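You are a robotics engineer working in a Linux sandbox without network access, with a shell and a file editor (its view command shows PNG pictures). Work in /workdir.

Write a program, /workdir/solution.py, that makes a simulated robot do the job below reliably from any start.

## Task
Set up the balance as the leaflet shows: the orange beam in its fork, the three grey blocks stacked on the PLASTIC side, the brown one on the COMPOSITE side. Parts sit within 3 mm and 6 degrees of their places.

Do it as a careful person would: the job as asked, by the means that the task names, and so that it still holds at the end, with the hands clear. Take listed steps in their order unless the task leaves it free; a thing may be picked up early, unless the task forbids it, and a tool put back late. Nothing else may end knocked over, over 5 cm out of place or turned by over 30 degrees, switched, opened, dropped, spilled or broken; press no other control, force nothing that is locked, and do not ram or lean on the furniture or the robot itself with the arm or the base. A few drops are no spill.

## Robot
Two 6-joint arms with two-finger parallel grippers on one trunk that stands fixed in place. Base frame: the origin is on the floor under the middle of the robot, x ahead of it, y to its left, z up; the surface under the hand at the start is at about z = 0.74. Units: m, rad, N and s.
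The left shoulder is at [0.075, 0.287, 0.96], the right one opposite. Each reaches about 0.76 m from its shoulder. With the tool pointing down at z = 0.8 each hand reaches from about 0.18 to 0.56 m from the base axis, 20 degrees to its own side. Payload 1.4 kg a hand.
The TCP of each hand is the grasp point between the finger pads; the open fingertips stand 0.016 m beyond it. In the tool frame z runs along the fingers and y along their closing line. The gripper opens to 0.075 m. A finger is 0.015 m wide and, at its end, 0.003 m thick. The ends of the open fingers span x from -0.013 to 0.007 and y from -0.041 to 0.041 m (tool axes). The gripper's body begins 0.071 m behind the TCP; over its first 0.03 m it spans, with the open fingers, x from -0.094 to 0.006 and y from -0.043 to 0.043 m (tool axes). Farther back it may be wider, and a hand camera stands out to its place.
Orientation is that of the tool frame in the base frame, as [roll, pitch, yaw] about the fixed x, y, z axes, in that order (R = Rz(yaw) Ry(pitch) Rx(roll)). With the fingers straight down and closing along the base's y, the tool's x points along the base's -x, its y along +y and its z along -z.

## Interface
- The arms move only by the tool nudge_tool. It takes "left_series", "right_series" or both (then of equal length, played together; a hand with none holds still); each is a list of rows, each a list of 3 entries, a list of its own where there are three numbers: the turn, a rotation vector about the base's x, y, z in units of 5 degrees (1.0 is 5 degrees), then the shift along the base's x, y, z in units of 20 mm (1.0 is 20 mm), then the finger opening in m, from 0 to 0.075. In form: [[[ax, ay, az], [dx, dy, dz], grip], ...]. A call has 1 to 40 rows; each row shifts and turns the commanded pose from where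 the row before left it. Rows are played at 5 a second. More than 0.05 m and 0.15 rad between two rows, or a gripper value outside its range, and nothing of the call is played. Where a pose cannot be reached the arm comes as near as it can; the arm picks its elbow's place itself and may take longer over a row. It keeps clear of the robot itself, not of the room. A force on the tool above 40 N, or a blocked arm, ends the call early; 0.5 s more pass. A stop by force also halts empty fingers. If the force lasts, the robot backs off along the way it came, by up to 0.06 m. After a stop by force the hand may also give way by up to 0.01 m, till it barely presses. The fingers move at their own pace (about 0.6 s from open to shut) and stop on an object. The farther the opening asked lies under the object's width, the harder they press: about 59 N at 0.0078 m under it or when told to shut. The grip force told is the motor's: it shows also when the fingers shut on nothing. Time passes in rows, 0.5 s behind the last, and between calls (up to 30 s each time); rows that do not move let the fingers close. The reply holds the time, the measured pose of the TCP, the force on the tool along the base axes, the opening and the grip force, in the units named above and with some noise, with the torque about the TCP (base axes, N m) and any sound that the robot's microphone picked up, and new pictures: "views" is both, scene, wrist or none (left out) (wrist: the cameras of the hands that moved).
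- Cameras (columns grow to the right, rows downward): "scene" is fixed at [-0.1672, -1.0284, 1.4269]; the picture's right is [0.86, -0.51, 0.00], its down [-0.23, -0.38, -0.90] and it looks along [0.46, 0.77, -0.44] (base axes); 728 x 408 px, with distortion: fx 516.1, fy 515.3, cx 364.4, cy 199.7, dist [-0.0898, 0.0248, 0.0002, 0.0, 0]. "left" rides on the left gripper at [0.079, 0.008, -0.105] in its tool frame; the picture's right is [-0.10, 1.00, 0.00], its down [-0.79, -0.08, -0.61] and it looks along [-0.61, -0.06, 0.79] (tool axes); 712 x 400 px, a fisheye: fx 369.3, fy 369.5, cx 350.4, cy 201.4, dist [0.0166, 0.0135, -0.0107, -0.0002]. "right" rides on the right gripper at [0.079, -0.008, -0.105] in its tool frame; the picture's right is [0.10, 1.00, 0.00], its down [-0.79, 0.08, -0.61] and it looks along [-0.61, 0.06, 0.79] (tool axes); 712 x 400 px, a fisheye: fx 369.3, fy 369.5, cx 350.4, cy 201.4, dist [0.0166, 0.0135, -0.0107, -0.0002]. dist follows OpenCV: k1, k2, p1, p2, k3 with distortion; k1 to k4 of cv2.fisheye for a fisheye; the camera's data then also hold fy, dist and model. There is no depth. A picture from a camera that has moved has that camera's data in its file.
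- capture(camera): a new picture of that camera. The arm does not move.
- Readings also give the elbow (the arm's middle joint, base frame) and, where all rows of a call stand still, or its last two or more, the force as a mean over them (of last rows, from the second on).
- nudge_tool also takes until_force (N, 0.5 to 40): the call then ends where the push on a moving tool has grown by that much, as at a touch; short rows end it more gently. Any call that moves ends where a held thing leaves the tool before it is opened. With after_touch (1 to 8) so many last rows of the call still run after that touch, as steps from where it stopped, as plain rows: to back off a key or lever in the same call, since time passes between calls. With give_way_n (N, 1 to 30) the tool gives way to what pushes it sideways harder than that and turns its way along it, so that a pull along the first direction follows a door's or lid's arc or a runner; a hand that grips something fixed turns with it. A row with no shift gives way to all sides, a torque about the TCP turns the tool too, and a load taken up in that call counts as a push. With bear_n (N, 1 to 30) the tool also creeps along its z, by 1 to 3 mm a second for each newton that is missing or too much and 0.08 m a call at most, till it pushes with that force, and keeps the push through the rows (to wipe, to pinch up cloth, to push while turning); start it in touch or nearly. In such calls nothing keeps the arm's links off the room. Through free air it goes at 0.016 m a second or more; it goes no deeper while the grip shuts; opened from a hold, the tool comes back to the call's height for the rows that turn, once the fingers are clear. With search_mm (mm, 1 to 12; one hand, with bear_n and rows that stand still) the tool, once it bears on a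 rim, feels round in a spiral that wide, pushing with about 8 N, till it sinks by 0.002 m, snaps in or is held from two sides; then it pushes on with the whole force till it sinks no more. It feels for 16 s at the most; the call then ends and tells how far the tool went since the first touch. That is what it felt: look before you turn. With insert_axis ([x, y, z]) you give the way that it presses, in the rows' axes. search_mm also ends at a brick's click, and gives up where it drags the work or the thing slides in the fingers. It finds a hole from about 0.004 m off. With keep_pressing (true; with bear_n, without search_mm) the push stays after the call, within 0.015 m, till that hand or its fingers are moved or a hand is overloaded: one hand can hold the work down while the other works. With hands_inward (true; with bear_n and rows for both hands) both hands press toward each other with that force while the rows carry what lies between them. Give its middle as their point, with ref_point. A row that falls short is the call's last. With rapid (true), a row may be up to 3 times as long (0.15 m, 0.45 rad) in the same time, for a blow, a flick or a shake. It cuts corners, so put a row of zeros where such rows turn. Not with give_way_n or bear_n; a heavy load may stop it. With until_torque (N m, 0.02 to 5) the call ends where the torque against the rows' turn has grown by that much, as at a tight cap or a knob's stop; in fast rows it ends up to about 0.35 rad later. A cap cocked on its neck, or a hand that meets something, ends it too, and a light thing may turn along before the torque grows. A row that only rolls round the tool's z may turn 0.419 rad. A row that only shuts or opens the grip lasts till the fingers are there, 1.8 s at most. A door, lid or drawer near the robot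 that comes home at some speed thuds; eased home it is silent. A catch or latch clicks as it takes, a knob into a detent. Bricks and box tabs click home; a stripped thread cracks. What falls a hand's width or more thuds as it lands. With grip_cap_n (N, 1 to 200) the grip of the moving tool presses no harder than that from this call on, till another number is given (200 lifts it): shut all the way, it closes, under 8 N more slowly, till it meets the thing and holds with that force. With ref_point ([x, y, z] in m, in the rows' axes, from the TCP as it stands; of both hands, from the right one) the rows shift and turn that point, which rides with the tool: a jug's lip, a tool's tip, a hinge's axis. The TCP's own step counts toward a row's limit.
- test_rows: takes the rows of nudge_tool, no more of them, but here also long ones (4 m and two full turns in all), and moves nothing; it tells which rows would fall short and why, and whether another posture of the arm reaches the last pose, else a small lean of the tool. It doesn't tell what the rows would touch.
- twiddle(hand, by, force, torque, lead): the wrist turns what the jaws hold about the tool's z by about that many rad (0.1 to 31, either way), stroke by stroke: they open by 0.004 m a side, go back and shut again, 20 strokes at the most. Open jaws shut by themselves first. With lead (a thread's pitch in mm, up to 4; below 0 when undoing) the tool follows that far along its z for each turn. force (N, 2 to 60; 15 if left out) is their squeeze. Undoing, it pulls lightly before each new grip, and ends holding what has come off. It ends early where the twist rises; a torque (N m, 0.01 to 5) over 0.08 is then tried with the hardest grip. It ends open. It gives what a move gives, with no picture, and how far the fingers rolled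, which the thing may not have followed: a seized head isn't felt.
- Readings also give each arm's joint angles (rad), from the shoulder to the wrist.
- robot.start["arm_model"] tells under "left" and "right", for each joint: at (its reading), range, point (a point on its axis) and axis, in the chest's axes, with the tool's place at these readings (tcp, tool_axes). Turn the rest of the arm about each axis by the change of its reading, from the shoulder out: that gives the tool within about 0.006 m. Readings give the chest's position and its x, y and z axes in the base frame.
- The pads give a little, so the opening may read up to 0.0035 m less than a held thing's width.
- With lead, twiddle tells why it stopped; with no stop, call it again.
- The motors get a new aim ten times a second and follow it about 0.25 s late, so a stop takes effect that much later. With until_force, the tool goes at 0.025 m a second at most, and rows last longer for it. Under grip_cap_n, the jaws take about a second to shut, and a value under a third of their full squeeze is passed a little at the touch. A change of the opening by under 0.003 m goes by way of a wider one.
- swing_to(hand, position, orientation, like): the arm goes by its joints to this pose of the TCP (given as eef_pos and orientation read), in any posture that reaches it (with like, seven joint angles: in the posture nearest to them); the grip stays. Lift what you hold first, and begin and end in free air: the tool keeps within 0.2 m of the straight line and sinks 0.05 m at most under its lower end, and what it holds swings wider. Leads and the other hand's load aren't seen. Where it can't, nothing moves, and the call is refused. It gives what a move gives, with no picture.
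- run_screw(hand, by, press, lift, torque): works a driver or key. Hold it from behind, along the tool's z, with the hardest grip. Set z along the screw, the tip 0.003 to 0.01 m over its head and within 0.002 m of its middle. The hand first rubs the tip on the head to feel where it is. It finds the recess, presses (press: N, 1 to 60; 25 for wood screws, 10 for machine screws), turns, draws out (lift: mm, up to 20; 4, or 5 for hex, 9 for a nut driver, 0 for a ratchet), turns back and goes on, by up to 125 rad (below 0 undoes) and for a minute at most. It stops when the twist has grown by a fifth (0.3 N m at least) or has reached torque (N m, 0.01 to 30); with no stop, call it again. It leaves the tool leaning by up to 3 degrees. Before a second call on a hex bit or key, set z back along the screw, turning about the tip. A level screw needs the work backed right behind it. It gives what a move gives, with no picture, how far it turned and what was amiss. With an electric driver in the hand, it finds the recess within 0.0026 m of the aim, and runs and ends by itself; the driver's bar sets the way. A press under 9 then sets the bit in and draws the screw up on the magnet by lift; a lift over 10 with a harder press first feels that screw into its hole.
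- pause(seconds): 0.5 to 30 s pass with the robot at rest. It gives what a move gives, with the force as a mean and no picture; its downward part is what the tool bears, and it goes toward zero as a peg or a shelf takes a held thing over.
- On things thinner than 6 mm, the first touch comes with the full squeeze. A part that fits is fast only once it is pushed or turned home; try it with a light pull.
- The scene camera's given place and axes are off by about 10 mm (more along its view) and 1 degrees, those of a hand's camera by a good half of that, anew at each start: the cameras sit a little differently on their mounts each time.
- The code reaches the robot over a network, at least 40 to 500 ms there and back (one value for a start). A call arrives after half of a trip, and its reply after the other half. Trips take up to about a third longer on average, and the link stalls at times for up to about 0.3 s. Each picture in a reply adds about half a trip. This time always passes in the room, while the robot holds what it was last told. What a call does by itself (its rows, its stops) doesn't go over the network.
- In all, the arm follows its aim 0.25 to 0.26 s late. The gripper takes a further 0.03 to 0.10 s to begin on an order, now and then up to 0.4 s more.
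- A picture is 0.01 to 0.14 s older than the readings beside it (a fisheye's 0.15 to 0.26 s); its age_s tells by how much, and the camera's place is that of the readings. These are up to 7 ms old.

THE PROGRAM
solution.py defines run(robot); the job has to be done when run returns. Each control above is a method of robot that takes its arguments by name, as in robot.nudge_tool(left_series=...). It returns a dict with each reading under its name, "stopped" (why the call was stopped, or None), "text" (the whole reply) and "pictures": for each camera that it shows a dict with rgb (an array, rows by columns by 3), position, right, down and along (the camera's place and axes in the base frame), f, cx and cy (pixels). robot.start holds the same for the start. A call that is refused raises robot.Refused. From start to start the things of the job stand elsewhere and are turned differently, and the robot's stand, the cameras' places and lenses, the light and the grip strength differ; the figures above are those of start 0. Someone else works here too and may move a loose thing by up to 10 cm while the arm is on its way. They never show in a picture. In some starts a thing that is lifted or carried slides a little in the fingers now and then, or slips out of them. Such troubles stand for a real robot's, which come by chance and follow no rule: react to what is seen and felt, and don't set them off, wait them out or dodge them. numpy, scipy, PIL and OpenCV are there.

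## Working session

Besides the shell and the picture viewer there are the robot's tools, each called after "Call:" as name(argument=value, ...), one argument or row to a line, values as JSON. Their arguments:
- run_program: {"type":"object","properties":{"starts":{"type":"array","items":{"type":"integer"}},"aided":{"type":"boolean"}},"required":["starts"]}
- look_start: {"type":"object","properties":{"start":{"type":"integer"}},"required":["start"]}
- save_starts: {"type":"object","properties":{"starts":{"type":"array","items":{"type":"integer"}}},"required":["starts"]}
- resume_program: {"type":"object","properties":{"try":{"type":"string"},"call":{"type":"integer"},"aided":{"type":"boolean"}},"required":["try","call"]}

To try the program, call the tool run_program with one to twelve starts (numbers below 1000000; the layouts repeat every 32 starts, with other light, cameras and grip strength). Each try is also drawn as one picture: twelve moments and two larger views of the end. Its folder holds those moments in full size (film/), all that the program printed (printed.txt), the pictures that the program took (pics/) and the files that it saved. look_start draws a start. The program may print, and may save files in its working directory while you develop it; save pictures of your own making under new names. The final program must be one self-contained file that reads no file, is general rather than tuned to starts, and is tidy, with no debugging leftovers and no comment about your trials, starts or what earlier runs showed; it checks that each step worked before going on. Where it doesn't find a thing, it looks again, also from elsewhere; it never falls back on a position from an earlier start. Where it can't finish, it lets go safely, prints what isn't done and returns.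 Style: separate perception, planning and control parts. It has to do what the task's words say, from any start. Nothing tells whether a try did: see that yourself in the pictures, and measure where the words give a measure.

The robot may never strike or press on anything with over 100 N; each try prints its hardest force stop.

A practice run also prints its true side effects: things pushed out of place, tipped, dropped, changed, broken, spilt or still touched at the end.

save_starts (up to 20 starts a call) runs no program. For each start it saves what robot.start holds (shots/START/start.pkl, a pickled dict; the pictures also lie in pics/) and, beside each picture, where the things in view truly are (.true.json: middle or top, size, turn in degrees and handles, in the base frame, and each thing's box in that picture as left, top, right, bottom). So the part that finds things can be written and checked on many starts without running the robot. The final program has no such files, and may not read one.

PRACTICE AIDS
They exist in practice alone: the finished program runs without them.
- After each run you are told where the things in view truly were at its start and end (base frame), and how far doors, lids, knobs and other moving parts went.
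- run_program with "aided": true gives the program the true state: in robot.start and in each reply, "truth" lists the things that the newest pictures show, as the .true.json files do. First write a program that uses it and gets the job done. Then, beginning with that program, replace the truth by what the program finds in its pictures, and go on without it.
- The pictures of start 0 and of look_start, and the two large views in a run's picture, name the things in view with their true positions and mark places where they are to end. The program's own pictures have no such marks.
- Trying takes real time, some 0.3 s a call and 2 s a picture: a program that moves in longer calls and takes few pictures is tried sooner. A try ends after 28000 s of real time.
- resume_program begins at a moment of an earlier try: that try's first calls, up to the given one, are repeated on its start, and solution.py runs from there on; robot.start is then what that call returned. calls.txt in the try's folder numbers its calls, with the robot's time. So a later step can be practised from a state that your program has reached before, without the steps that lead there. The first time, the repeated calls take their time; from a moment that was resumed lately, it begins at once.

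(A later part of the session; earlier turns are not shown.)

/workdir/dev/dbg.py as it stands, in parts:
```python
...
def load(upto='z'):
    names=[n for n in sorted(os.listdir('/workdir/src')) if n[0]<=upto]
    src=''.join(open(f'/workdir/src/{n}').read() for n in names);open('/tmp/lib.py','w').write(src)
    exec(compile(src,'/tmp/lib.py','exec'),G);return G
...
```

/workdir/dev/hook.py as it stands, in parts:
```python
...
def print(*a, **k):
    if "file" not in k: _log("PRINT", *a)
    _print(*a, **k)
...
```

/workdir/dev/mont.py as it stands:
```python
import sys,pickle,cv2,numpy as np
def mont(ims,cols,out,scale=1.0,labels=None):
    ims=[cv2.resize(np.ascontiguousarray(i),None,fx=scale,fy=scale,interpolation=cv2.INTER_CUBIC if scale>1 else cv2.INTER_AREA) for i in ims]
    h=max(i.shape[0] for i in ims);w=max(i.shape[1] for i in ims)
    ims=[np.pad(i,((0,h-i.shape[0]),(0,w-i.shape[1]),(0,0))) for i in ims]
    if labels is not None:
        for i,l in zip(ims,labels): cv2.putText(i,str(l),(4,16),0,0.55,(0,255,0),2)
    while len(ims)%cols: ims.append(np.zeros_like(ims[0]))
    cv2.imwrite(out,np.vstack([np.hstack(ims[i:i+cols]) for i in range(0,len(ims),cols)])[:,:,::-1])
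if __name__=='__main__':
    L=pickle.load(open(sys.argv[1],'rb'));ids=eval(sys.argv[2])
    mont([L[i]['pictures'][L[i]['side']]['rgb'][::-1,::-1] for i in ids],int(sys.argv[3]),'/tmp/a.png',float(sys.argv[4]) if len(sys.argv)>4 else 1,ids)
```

```bash
cd /workdir && cat dev/dbg.py dev/z.py; cat dev/ba.py; ls runs/012_start2 runs/012_start2/film; cat runs/012_start2/printed.txt | tail -20
```

```text
import sys,pickle,glob,os,time
sys.path.insert(0,'/workdir/dev')
from mont import mont
import numpy as np,cv2
np.set_printoptions(precision=2,suppress=True,linewidth=200)
G={}
def load(upto='z'):
    names=[n for n in sorted(os.listdir('/workdir/src')) if n[0]<=upto]
    src=''.join(open(f'/workdir/src/{n}').read() for n in names);open('/tmp/lib.py','w').write(src)
    exec(compile(src,'/tmp/lib.py','exec'),G);return G
def overlay(view,bodies,z=2,crop=None,gamma=0.8,reach=2):
    im=cv2.resize(np.clip(255*(view.rgb.clip(0)/255.)**gamma,0,255).astype(np.uint8),None,fx=z,fy=z,interpolation=cv2.INTER_CUBIC);U=[]
    for b in bodies:
        idx,lk,u,n=G['visible_edges'](view,b,bodies)
        if not len(idx): continue
        f,w=view.edges(u,n,lk,reach);ok=((w>0)&(np.abs(f)<1)).any(1)
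        u=(u+.5)*z-.5
        if crop is b or (isinstance(crop,list) and b in crop): U.append(u)
        for p,ok in zip(u,ok): cv2.circle(im,(int(p[0]*16),int(p[1]*16)),int(6+3*z),(0,255,0) if ok else (255,0,255),-1,cv2.LINE_AA,4)
    if U:
        U=np.vstack(U);a=np.maximum(U.min(0)-20,0).astype(int);b=(U.max(0)+20).astype(int);im=im[a[1]:b[1],a[0]:b[0]]
    return im[::-1,::-1]
def campose(pic):
    from scipy.spatial.transform import Rotation
    M=np.eye(4);M[:3,:3]=Rotation.from_matrix(np.array([pic['right'],pic['down'],pic['along']]).T).as_matrix();M[:3,3]=pic['position'];return M
def toolpose(r,side):
    from scipy.spatial.transform import Rotation
    M=np.eye(4);M[:3,:3]=Rotation.from_euler('xyz',r[side+'_orientation']).as_matrix();M[:3,3]=r[side+'_eef_pos'];return M
def mmdeg(t): return np.r_[t[:3]*1e3,np.degrees(t[3:])]
from rp import *
# z.py RUN n x0,y0,x1,y1 zoom [p]   (coordinates in the upright picture, z=1)
ims=[]
a=sys.argv[1:]
while a:
    R=Run(a[0]);n=int(a[1]);x0,y0,x1,y1=eval(a[2]);z=int(a[3]);o=a[4];a=a[5:]
    im=R.show(n,z=z,plain='p' in o,redo='r' in o,gamma=0.55)[y0*z:y1*z,x0*z:x1*z];ims.append(im)
W=max(i.shape[1] for i in ims);cv2.imwrite('/tmp/a.png',np.vstack([np.pad(i,((0,4),(0,W-i.shape[1]),(0,0))) for i in ims])[...,::-1])
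from dbg import *
G=load('a_geometry.py','b_camera.py');globals().update(G)
def dshape(fn,p,k,S):
    # displacement of each edge point for a parameter change: via the corners of its edge
    S2=fn(dict(p,**{k:p[k]+0.01}),True);D=np.zeros_like(S.points);done=np.zeros(len(D),bool)
    for a,b in zip(S.solids,S2):
        for i,j,_,_ in a.edges:
            span=a.corners[j]-a.corners[i];t=(S.points-a.corners[i])@span/(span@span)
            on=(np.linalg.norm(S.points-a.corners[i]-t[:,None]*span,axis=1)<1e-7)&(t>0)&(t<1)&~done
            D[on]=(np.outer(1-t[on],b.corners[i]-a.corners[i])+np.outer(t[on],b.corners[j]-a.corners[j]))/0.01;done|=on
    return D
def ba(fn,p,fixed,views,Rs,prior=None):
    keys=[k for k in p if k not in fixed];p=dict(p);p0=dict(p)
    for R in Rs:
        S=fn(p);dS=[dshape(fn,p,k,S) for k in keys]
        nk=len(keys);H=np.zeros((nk+6*len(views),)*2);b=np.zeros(len(H));res=[]
        for vi,V in enumerate(views):
            view,M,occ=V[:3];B=Body(S,M,carried=True);idx,u,n=visible_edges(view,B,[B]+occ,np.eye(4))
            fnd,w=find_edges(view,S.look[idx],u,n,R);q=u+fnd[:,None]*n;P=S.points[idx]
            f=lambda M,P:((view.project(apply(M,P))-q)*n).sum(1)
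            r=f(M,P);J=np.zeros((len(r),len(H)))
            for k,d in enumerate(dS): J[:,k]=(f(M,P+d[idx]*0.01)-r)/0.01
            for k,e in enumerate(np.eye(6)): J[:,nk+6*vi+k]=(f(stepped(M,e*1e-5),P)-r)/1e-5
            res+=list(r[w>0]);w=w/(1+(r/(R*0.25))**2);H+=J.T@(J*w[:,None]);b+=J.T@(w*r)
            if prior is not None:
                sl=slice(nk+6*vi,nk+6*vi+6);Jp=np.array([(twist_between(inverse(V[3]),inverse(stepped(M,e*1e-5)))-twist_between(inverse(V[3]),inverse(M)))/1e-5 for e in np.eye(6)]).T/prior[:,None]
                H[sl,sl]+=Jp.T@Jp;b[sl]+=Jp.T@(twist_between(inverse(V[3]),inverse(M))/prior)
        H+=np.eye(len(H))*0.3;b[:nk]+=0.3*np.array([p[k]-p0[k] for k in keys]);d=-np.linalg.solve(H,b)*1.2
        for k,x in zip(keys,d): p[k]+=x
        for vi,V in enumerate(views): V[1]=stepped(V[1],d[nk+6*vi:nk+6*vi+6])
        print(R,round(np.median(np.abs(res)),3),end='; ')
    print();print({k:round(float(x),2) for k,x in p.items()})
    return p
def fingers(p,raw=False,w=75):
    S=[]
    lv=[(p['z0'],-3.5,p['x0'],p['i0'],p['t0']),(p['z1'],p['f1'],p['x1'],p['i1'],p['t1']),(p['z2'],p['f2'],p['x2'],p['i2'],p['t2']),(p['z3'],-65,p['x3'],0,p['t3'])]
    for s in(1,-1):
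        for a,b in zip(lv,lv[1:]):
            S.append(Solid(*[[(x,y,l[0]) for x,y in rectangle((l[1],l[2]),(s*(w/2+l[3]),s*(w/2+l[4])))] for l in(a,b)],'dark'))
        S.append(box((-94,7),(s*w/2,s*(w/2+25)),(-69,p['z3'])))
    S.append(box((-85,6),(-43,43),(-90,-69)))
    return S if raw else Shape(S)
FING=dict(z0=16,x0=7,i0=0,t0=2,z1=-9,f1=-24,x1=7,i1=0,t1=7,z2=-35,f2=-50,x2=7,i2=0,t2=17.3,z3=-52,x3=7,t3=24)
FING=dict(z0=16,x0=5.5,i0=0,t0=3,z1=-9.75,f1=-28.6,x1=4.9,i1=0.7,t1=7.9,z2=-35,f2=-55.1,x2=5.1,i2=3.3,t2=18.2,z3=-52,x3=5.6,t3=24.6)
def beam(p,raw=False):
    o='orange'
    S=[box((-p['bx'],p['bx']),(-p['by'],p['by']),(p['bz0'],p['bz1']),o),prism(circle(0,p['pz'],4),1,-21,21)]
    for s in(1,-1):
        x0,x1,y,t,h,f=p['tx0'],p['tx1'],p['ty'],2.5,p['th'],3
        S+=[box((s*p['lx0'],s*p['lx1']),(-p['ly'],p['ly']),(p['fz'],p['bz0']),o),box((s*p['fx0'],s*x0),(-p['fy'],p['fy']),(0,p['fz']),o),box((s*x0,s*x1),(-y,y),(0,h),o)]
    return S if raw else Shape(S)
BEAM=dict(bx=87.5,by=5,bz0=63,bz1=83,pz=73,tx0=100.4,tx1=151.5,ty=49,th=9.5,lx0=75.5,lx1=87.5,ly=4.6,fz=3,fx0=76,fy=11.5)
def stand(p,raw=False):
    S=[box((-p['X'],p['X']),(-p['Y'],p['Y']),(0,p['Z']),'dark')]
    for s in(1,-1):
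        a,b=s*p['g'],s*p['o']
        S+=[prism([(-p['w0'],p['Z']),(p['w0'],p['Z']),(p['w1'],p['z1']),(-p['w1'],p['z1'])],1,a,b,'steel')]
        for u in(1,-1): S+=[prism([(u*p['n0'],p['z1']),(u*p['w1'],p['z1']),(u*p['w2'],p['z2']),(u*p['n2'],p['z2']),(u*p['n0'],p['zn'])],1,a,b,'steel')]
        S+=[prism(circle(s*p['kx'],0,p['kr']),2,p['Z'],p['kz'],'dark')]
    for k in 'ab': S+=[box((p[k+'0'],p[k+'1']),(p[k+'2'],p[k+'3']),(p['Z'],p['Z']+0.3),'label')]
    return S if raw else Shape(S)
STAND=dict(X=160,Y=55,Z=8,g=8,o=16,w0=26,w1=14,z1=93.4,w2=14,z2=111.5,n2=9.3,n0=4.6,zn=101.4,kx=125,kr=7.5,kz=14,a0=-96,a1=-33,a2=-50,a3=-33,b0=33,b1=96,b2=-50,b3=-33)
def mount(pics,side,r):
    S=fingers(FING);M0=inverse(campose(pics[0]))@toolpose(r,side);v=View(pics[0]);best=None
    for dy in(-8,0,8):
        for dx in(-8,0,8):
            B=Body(S,np.eye(4));cam=Body(None,inverse(M0),spread((3,3,6),0.4));cam.pose=stepped(cam.pose,np.r_[dx,dy,0,0,0,0]*MM)
            fit(v,cam,[B],(16,10,6,4,3,2))
            if best is None or B.match>best[0]: best=B.match,cam.pose
    return best[1]
runs/012_start2:
calls.txt
dev.pkl
film
film.png
log.txt
pics
printed.txt
solution.py

runs/012_start2/film:
00_0s.png
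01_20s.png
02_39s.png
03_56s.png
04_71s.png
05_84s.png
06_108s.png
07_121s.png
08_135s.png
09_157s.png
10_175s.png
11_190s.png
me.process_time(); r = f(s, *a, **k)
                                  ~^^^^^^^^^^^^
  File "solution.py", line 1256, in align
    self.look(hand, *things)
    ~~~~~~~~~^^^^^^^^^^^^^^^
  File "solution.py", line 1250, in look
    raise Setback(f"the {hand.side} camera does not show the {thing.name} where it should be")
<run_path>.Setback: the right camera does not show the beam where it should be

calls 92 time 189.5 open 5
```

```bash
cd /workdir && ls pics | head -30; for s in 0 10 13 24 5; do echo "== $s"; grep -E "fetch|deliver|choose|waiting|Setback:|END" runs/012_start$s/log.txt | grep -v "raise\|self\." | cut -c1-150 | head -24; done
```

```text
== 0
  18   58.7 fetch the beam in its fork
  18   58.7 choose_pick left beam at [520.1 439.6 812. ] grasp 0 turned 0 0.4s
  38   86.8 deliver left the beam in its fork
  File "solution.py", line 1328, in deliver
<run_path>.Setback: the left arm stopped short (it cannot follow)
== 10
  18   51.2 fetch the beam in its fork
  18   51.2 choose_pick left beam at [536.1 470.9 812. ] grasp 12 turned 180 0.4s
  37   76.2 deliver left the beam in its fork
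  59  112.0 fetch the brown block on the COMPOSITE tray
  59  112.0 choose_pick right brown at [493.   11.3 750. ] grasp 0 turned 0 0.7s
  80  147.3 deliver right the brown block on the COMPOSITE tray
 221  315.7 fetch the brown block on the COMPOSITE tray
 221  315.7 choose_pick right brown at [617.  -30.5 769.6] grasp 0 turned 0 0.3s
 245  344.8 deliver right the beam in its fork
 245  344.8 waiting_place [ 575.5 -119.2  750. ] 0 0.9s
 257  364.1 fetch the brown block on the COMPOSITE tray
 257  364.1 choose_pick right brown at [ 576.5 -117.7  749.9] grasp 0 turned 0 0.4s
 277  389.3 deliver right the brown block on the COMPOSITE tray
  File "solution.py", line 1332, in deliver
<run_path>.Setback: the right arm stopped short (it cannot follow)
 410  546.1 END the beam in its fork [ 0.1 -2.4  0.2  0.1 -0.9 -1.3]
== 13
  18   58.6 fetch the beam in its fork
  18   58.6 choose_pick left beam at [461.7 343.2 812. ] grasp 0 turned 180 0.5s
  29   75.3 deliver left the beam in its fork
  68  133.4 fetch the brown block on the COMPOSITE tray
  68  133.4 waiting_place [ 346.6 -285.2  750. ] 40 2.0s
  68  133.4 choose_pick right brown at [ 340.7 -282.6  750. ] grasp 1 turned 0 3.1s
  82  162.9 deliver right the brown block on the COMPOSITE tray
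  82  162.9 waiting_place [ 326.6 -285.1  750. ] 70 1.5s
  94  182.3 fetch the brown block on the COMPOSITE tray
  94  182.3 choose_pick right brown at [ 325.1 -285.8  750. ] grasp 0 turned 0 0.6s
 107  200.4 deliver right the brown block on the COMPOSITE tray
 239  360.1 fetch the brown block on the COMPOSITE tray
 239  360.1 choose_pick right brown at [471.8 -87.9 770.4] grasp 0 turned 0 0.6s
 257  383.4 deliver right the brown block on the COMPOSITE tray
  File "solution.py", line 1332, in deliver
<run_path>.Setback: the right arm stopped short (it cannot follow)
 379  529.4 END the beam in its fork [ 0.5  0.7  0.8 -1.9  4.1 -0.3]
== 24
  18   57.7 fetch the beam in its fork
  18   57.7 choose_pick left beam at [517.8 416.9 812. ] grasp 12 turned 180 0.5s
  31   77.6 deliver left the beam in its fork
  57  119.3 fetch the brown block on the COMPOSITE tray
  57  119.3 choose_pick right brown at [ 419.3 -289.7  750. ] grasp 0 turned 0 0.9s
  72  148.6 deliver right the brown block on the COMPOSITE tray
 150  254.6 fetch the brown block on the COMPOSITE tray
 150  254.6 choose_pick right brown at [578.  -84.6 769.6] grasp 0 turned 0 0.5s
 179  295.4 deliver right the beam in its fork
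 179  295.4 waiting_place [ 554.6 -203.   750. ] 80 1.7s
  File "solution.py", line 1320, in deliver
<run_path>.Setback: the right arm stopped short (stopped in row 10 (right hand): the held thing left the tool; the commanded pose is now the measured 
 180  301.6 END the beam in its fork [ 0.9 -2.9  0.5 -0.4 -1.2 -1.6]
== 5
  18   60.3 fetch the beam in its fork
  18   60.3 choose_pick left beam at [540.8 356.1 812. ] grasp 1 turned 0 0.4s
  29   80.8 deliver left the beam in its fork
  87  175.2 fetch the brown block on the COMPOSITE tray
  87  175.2 choose_pick right brown at [ 490.3 -275.6  750. ] grasp 0 turned 180 0.8s
  File "solution.py", line 1289, in fetch
<run_path>.Setback: the brown has been moved
  92  192.8 END the beam in its fork [ 0.  -1.9 -0.  -0.1 -0.9  0.1]
```

```bash
cd /workdir && grep -v "joints allow" runs/012_start5/log.txt | cut -c1-200 | tail -32 | head -14; grep -v "joints allow" runs/012_start24/log.txt | cut -c1-260 | grep -A8 "179 " | head -12; ls /tmp/*.png | head -30; python - <<'E'
import pickle,numpy as np
d=pickle.load(open('/workdir/runs/012_start5/dev.pkl','rb'))
for o in d['obs'][-4:]+d['obs'][:6]:
    print(o['n'],[(t['name'],t['centre']) for t in o['truth'] or [] if 'composite' in t['name']])
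E
```

```text
  73  155.6   look l [ 0.4 -0.1  0.3  0.1  0.   0.1] st:0.91/276 be:0.87/135 gr:0.95/186 gr:0.95/176 gr:0.95/186 1.2s
  77  161.9 settle     [ 0.2  0.7  0.3  0.5 -0.  -0.3] aim-read [ 2.6 -5.1  7.8] 0.0s
  78  161.9   look l [ 1.3  0.6 -0.2 -0.   0.1  0.1] st:0.82/296 be:0.85/143 gr:0.95/186 gr:0.95/175 gr:0.95/186 1.4s
  82  168.4 settle     [ 0.1  0.3  1.4 -0.  -0.2  0.4] aim-read [ 2.3 -4.2  6.2] 0.0s
  83  168.4   look l [ 0.8  0.3  0.2  0.1  0.1 -0.1] st:0.86/285 be:0.86/145 gr:0.94/186 gr:0.95/176 gr:0.94/186 1.6s
  83  168.4 align True [-0.3  0.7 -0.1 -0.2 -0.6  0.6] 4.3s
  84  171.6 set_grip 27.4 -> 27.8 0.0s
  86  175.2 settle     [-0.8  0.8  0.3  0.4 -0.6  0.1] aim-read [ 1.8 -0.6 11.8] 0.0s
  87  175.2   look l [ 1.8 -2.1 -0.1 -0.7 -0.1  0.3] st:0.95/346 be:0.81/214 gr:0.88/186 gr:0.94/177 gr:0.88/186 br:0.81/58 2.0s
  87  175.2 fetch the brown block on the COMPOSITE tray
  87  175.2 choose_pick right brown at [ 490.3 -275.6  750. ] grasp 0 turned 180 0.8s
  87  175.2 route [507.1  43.8 884.8] [507.1  43.8 899.8] [ 290.  390. 1000.] -> [ 290.  390. 1000.] 0.1s
  89  186.4 route [ 287.7 -388.7  998.4] [ 287.7 -388.7  998.4] [ 473.9 -230.8  806.8] -> [ 473.9 -230.8  806.8] 0.0s
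  92  192.8   look r [-1.9  5.3 -0.5 -0.4  0.3  0.3] be:0.99/98 br:0.90/138 3.8s
 179  295.4   look r [ 0.8 -1.6  2.1  0.  -0.1  0. ] st:0.97/380 gr:0.77/39 be:0.86/258 br:0.81/97 0.2s
 179  295.4 deliver right the beam in its fork
 179  295.4 waiting_place [ 554.6 -203.   750. ] 80 1.7s
 179  295.4 route [543.5 -88.3 803.5] [543.5 -88.3 909.6] [ 548.1 -231.3  909.6] -> [ 548.1 -231.3  789.6] 1.2s
 180  301.6 Traceback (most recent call last):
  File "solution.py", line 1427, in run
    try: _run(_Robot(robot))
         ~~~~^^^^^^^^^^^^^^^
  File "solution.py", line 1362, in run
    Job(robot).work()
    ~~~~~~~~~~~~~~~^^
  File "solution.py", line 1354, in work
/tmp/a.png
/tmp/b.png
/tmp/m_left0.png
/tmp/m_left1.png
/tmp/m_right0.png
/tmp/m_right1.png
/tmp/m_scene0.png
/tmp/m_scene1.png
78 [('composite block', [0.427, -0.301, 0.75])]
83 [('composite block', [0.427, -0.301, 0.75])]
87 [('composite block', [0.427, -0.301, 0.75])]
92 [('composite block', [0.367, -0.291, 0.75])]
6 [('composite block', [0.427, -0.301, 0.75])]
8 [('composite block', [0.427, -0.301, 0.75])]
10 [('composite block', [0.427, -0.301, 0.75])]
13 [('composite block', [0.427, -0.301, 0.75])]
15 [('composite block', [0.427, -0.301, 0.75])]
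17 [('composite block', [0.427, -0.301, 0.75])]
```

```bash
cd /workdir && python - <<'E'
from PIL import Image
import glob
im=Image.open('start0/pics/000_scene.png').crop((405,115,605,295)).resize((1200,1080),Image.LANCZOS);im.save('/tmp/a.png')
E
ls runs/009_start1/pics | head
```

```text
000_left.json
000_left.png
000_right.json
000_right.png
000_scene.json
000_scene.png
```

View /tmp/a.png

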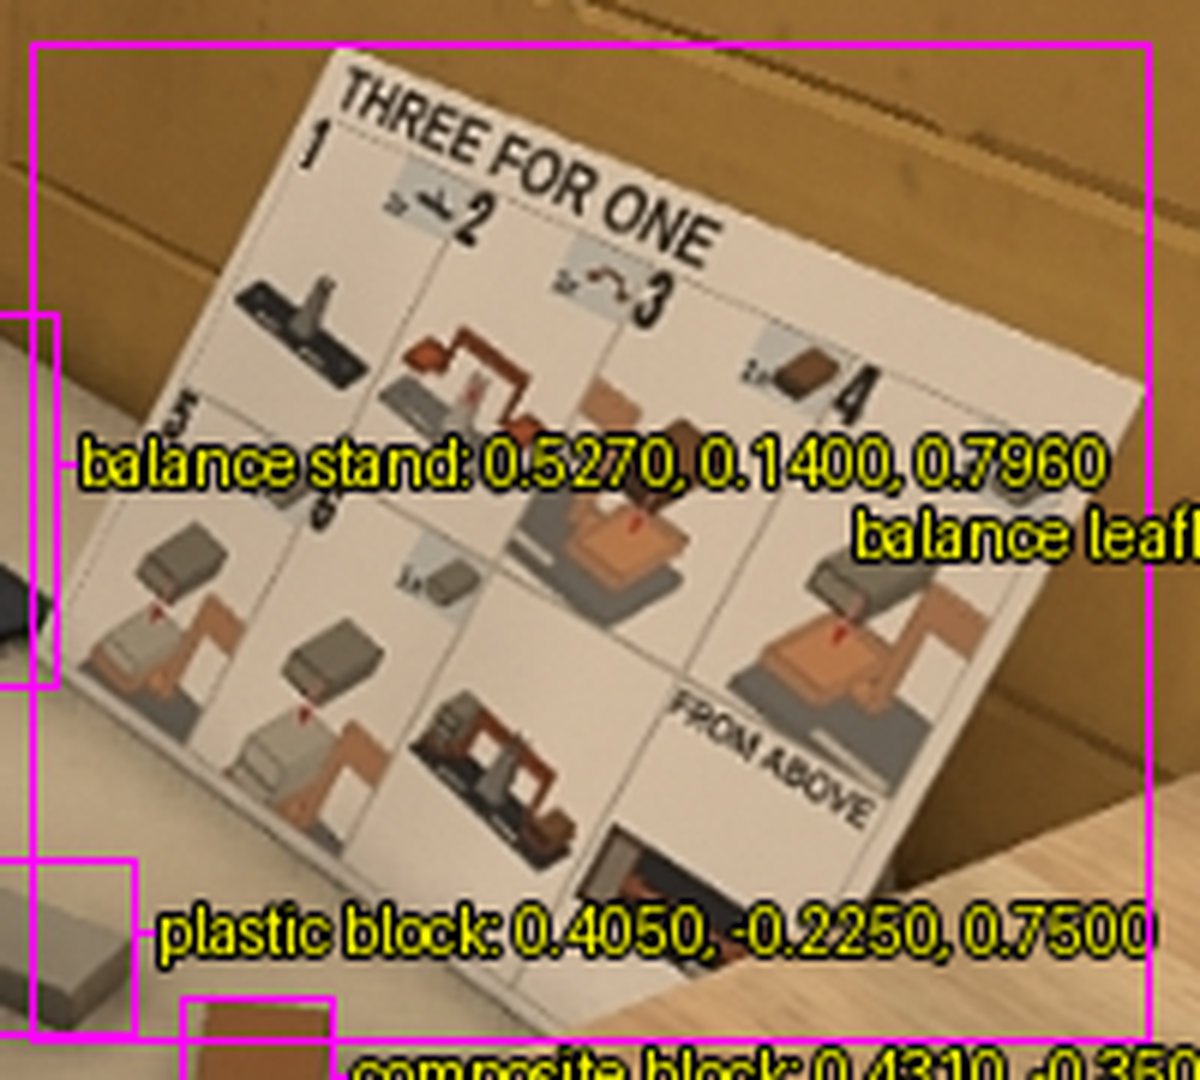

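```bash
cd /workdir && python - <<'E'
import pickle,numpy as np,glob
np.set_printoptions(precision=1,suppress=True,linewidth=200)
for r in sorted(glob.glob('/workdir/runs/012_*')):
    d=pickle.load(open(r+'/dev.pkl','rb'))
    o=[o for o in d['obs'] if o['n']<=17][-1]
    T={}
    for oo in d['obs'][:6]:
        for t in oo['truth'] or []: T[(t['name'],tuple(t['centre']))]=t
    print(r)
    for nm,loc,p,lost in o['after']['things']:
        key={'stand':'stand','beam':'beam','brown':'composite','grey':'plastic','leaflet':'leaflet'}[nm]
        c=min((t for t in T.values() if key in t['name']),key=lambda t:np.linalg.norm(np.array(t['centre'])[:2]-loc[:2,3]))
        print('  ',nm,loc[:2,3]*1e3,(loc[:2,3]-c['centre'][:2])*1e3, round(np.degrees(np.arctan2(loc[1,0],loc[0,0]))),c.get('yaw'))
E
```

```text
/workdir/runs/012_start0
   stand [528.  150.3] [ 1.  10.3] -89 -90.0
   beam [520.1 439.6] [-8.9  8.6] 18 -164.0
   grey [383.5 182.9] [-2.5  4.9] 17 -74.0
   grey [393.3  20.8] [1.3 5.8] 117 25.0
   grey [ 412.5 -220.8] [7.5 4.2] 115 -157.0
   brown [ 441.5 -345. ] [10.5  5. ] 49 138.0
/workdir/runs/012_start10
   stand [624.5  91. ] [-2.5  1. ] -90 -90.0
   beam [536.1 470.9] [-6.9 -1.1] 114 -66.0
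   brown [493.   11.3] [-6.  -1.7] 27 -64.0
   grey [485.2 132.6] [-6.8 -1.4] 170 80.0
   grey [485.2 132.6] [-6.8 -1.4] 170 80.0
   leaflet [ 641.5 -304.9] [-93.5  -5.9] -91 -90.0
   grey [ 526.5 -275.5] [-3.5 -0.5] 141 -131.0
/workdir/runs/012_start13
   stand [477.6  34.4] [ 0.6 -5.6] -90 -90.0
   beam [461.7 343.2] [-0.3 -5.8] 170 170.0
   grey [ 336.9 -153.8] [-3.1 -6.8] 127 -142.0
   grey [308.4 144.5] [-1.6 -6.5] 105 -165.0
   brown [ 337.1 -286. ] [-2.9 -7. ] 20 110.0
   leaflet [ 476.8 -362.9] [-94.2 -14.9] -90 -89.0
   grey [ 337.  -415.7] [-3.  -6.7] 25 -65.0
/workdir/runs/012_start2
   stand [557.7 -33.9] [-19.3 -23.9] -94 -90.0
   grey [421.5  22.4] [-18.5 -15.6] 149 -117.0
   grey [ 411.6 -124.4] [-27.4 -16.4] 7 102.0
   beam [644.3 360.4] [  3.3 -28.6] 124 127.0
   brown [ 415.9 -226.6] [-34.1 -15.6] 178 -88.0
   grey [ 452.4 -367.4] [-42.6 -16.4] 122 34.0
/workdir/runs/012_start24
   stand [583.2  37.1] [ 6.2 -2.9] -90 -90.0
   grey [440.6  34. ] [ 4.6 -6. ] 43 133.0
   beam [517.8 416.9] [ 0.8 -4.1] 122 122.0
   grey [ 464.4 -156.4] [ 3.4 -5.4] 125 34.0
   leaflet [ 610.4 -352. ] [-85.6  -7. ] -90 -90.0
   brown [ 419.3 -289.7] [ 4.3 -5.7] 78 -12.0
   grey [ 491.2 -466.6] [ 5.2 -6.6] 12 102.0
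/workdir/runs/012_start5
   stand [515.8 -36.6] [38.8 23.4] -84 -90.0
   beam [540.8 356.1] [-2.2 28.1] 5 179.0
   grey [357.3 -51.3] [37.3  8.7] 98 -178.0
   grey [ 379.  -168.7] [49.   6.3] 98 2.0
   grey [357.3 -51.3] [37.3  8.7] 98 -178.0
   brown [ 486.9 -282.1] [59.9 18.9] 109 14.0
```

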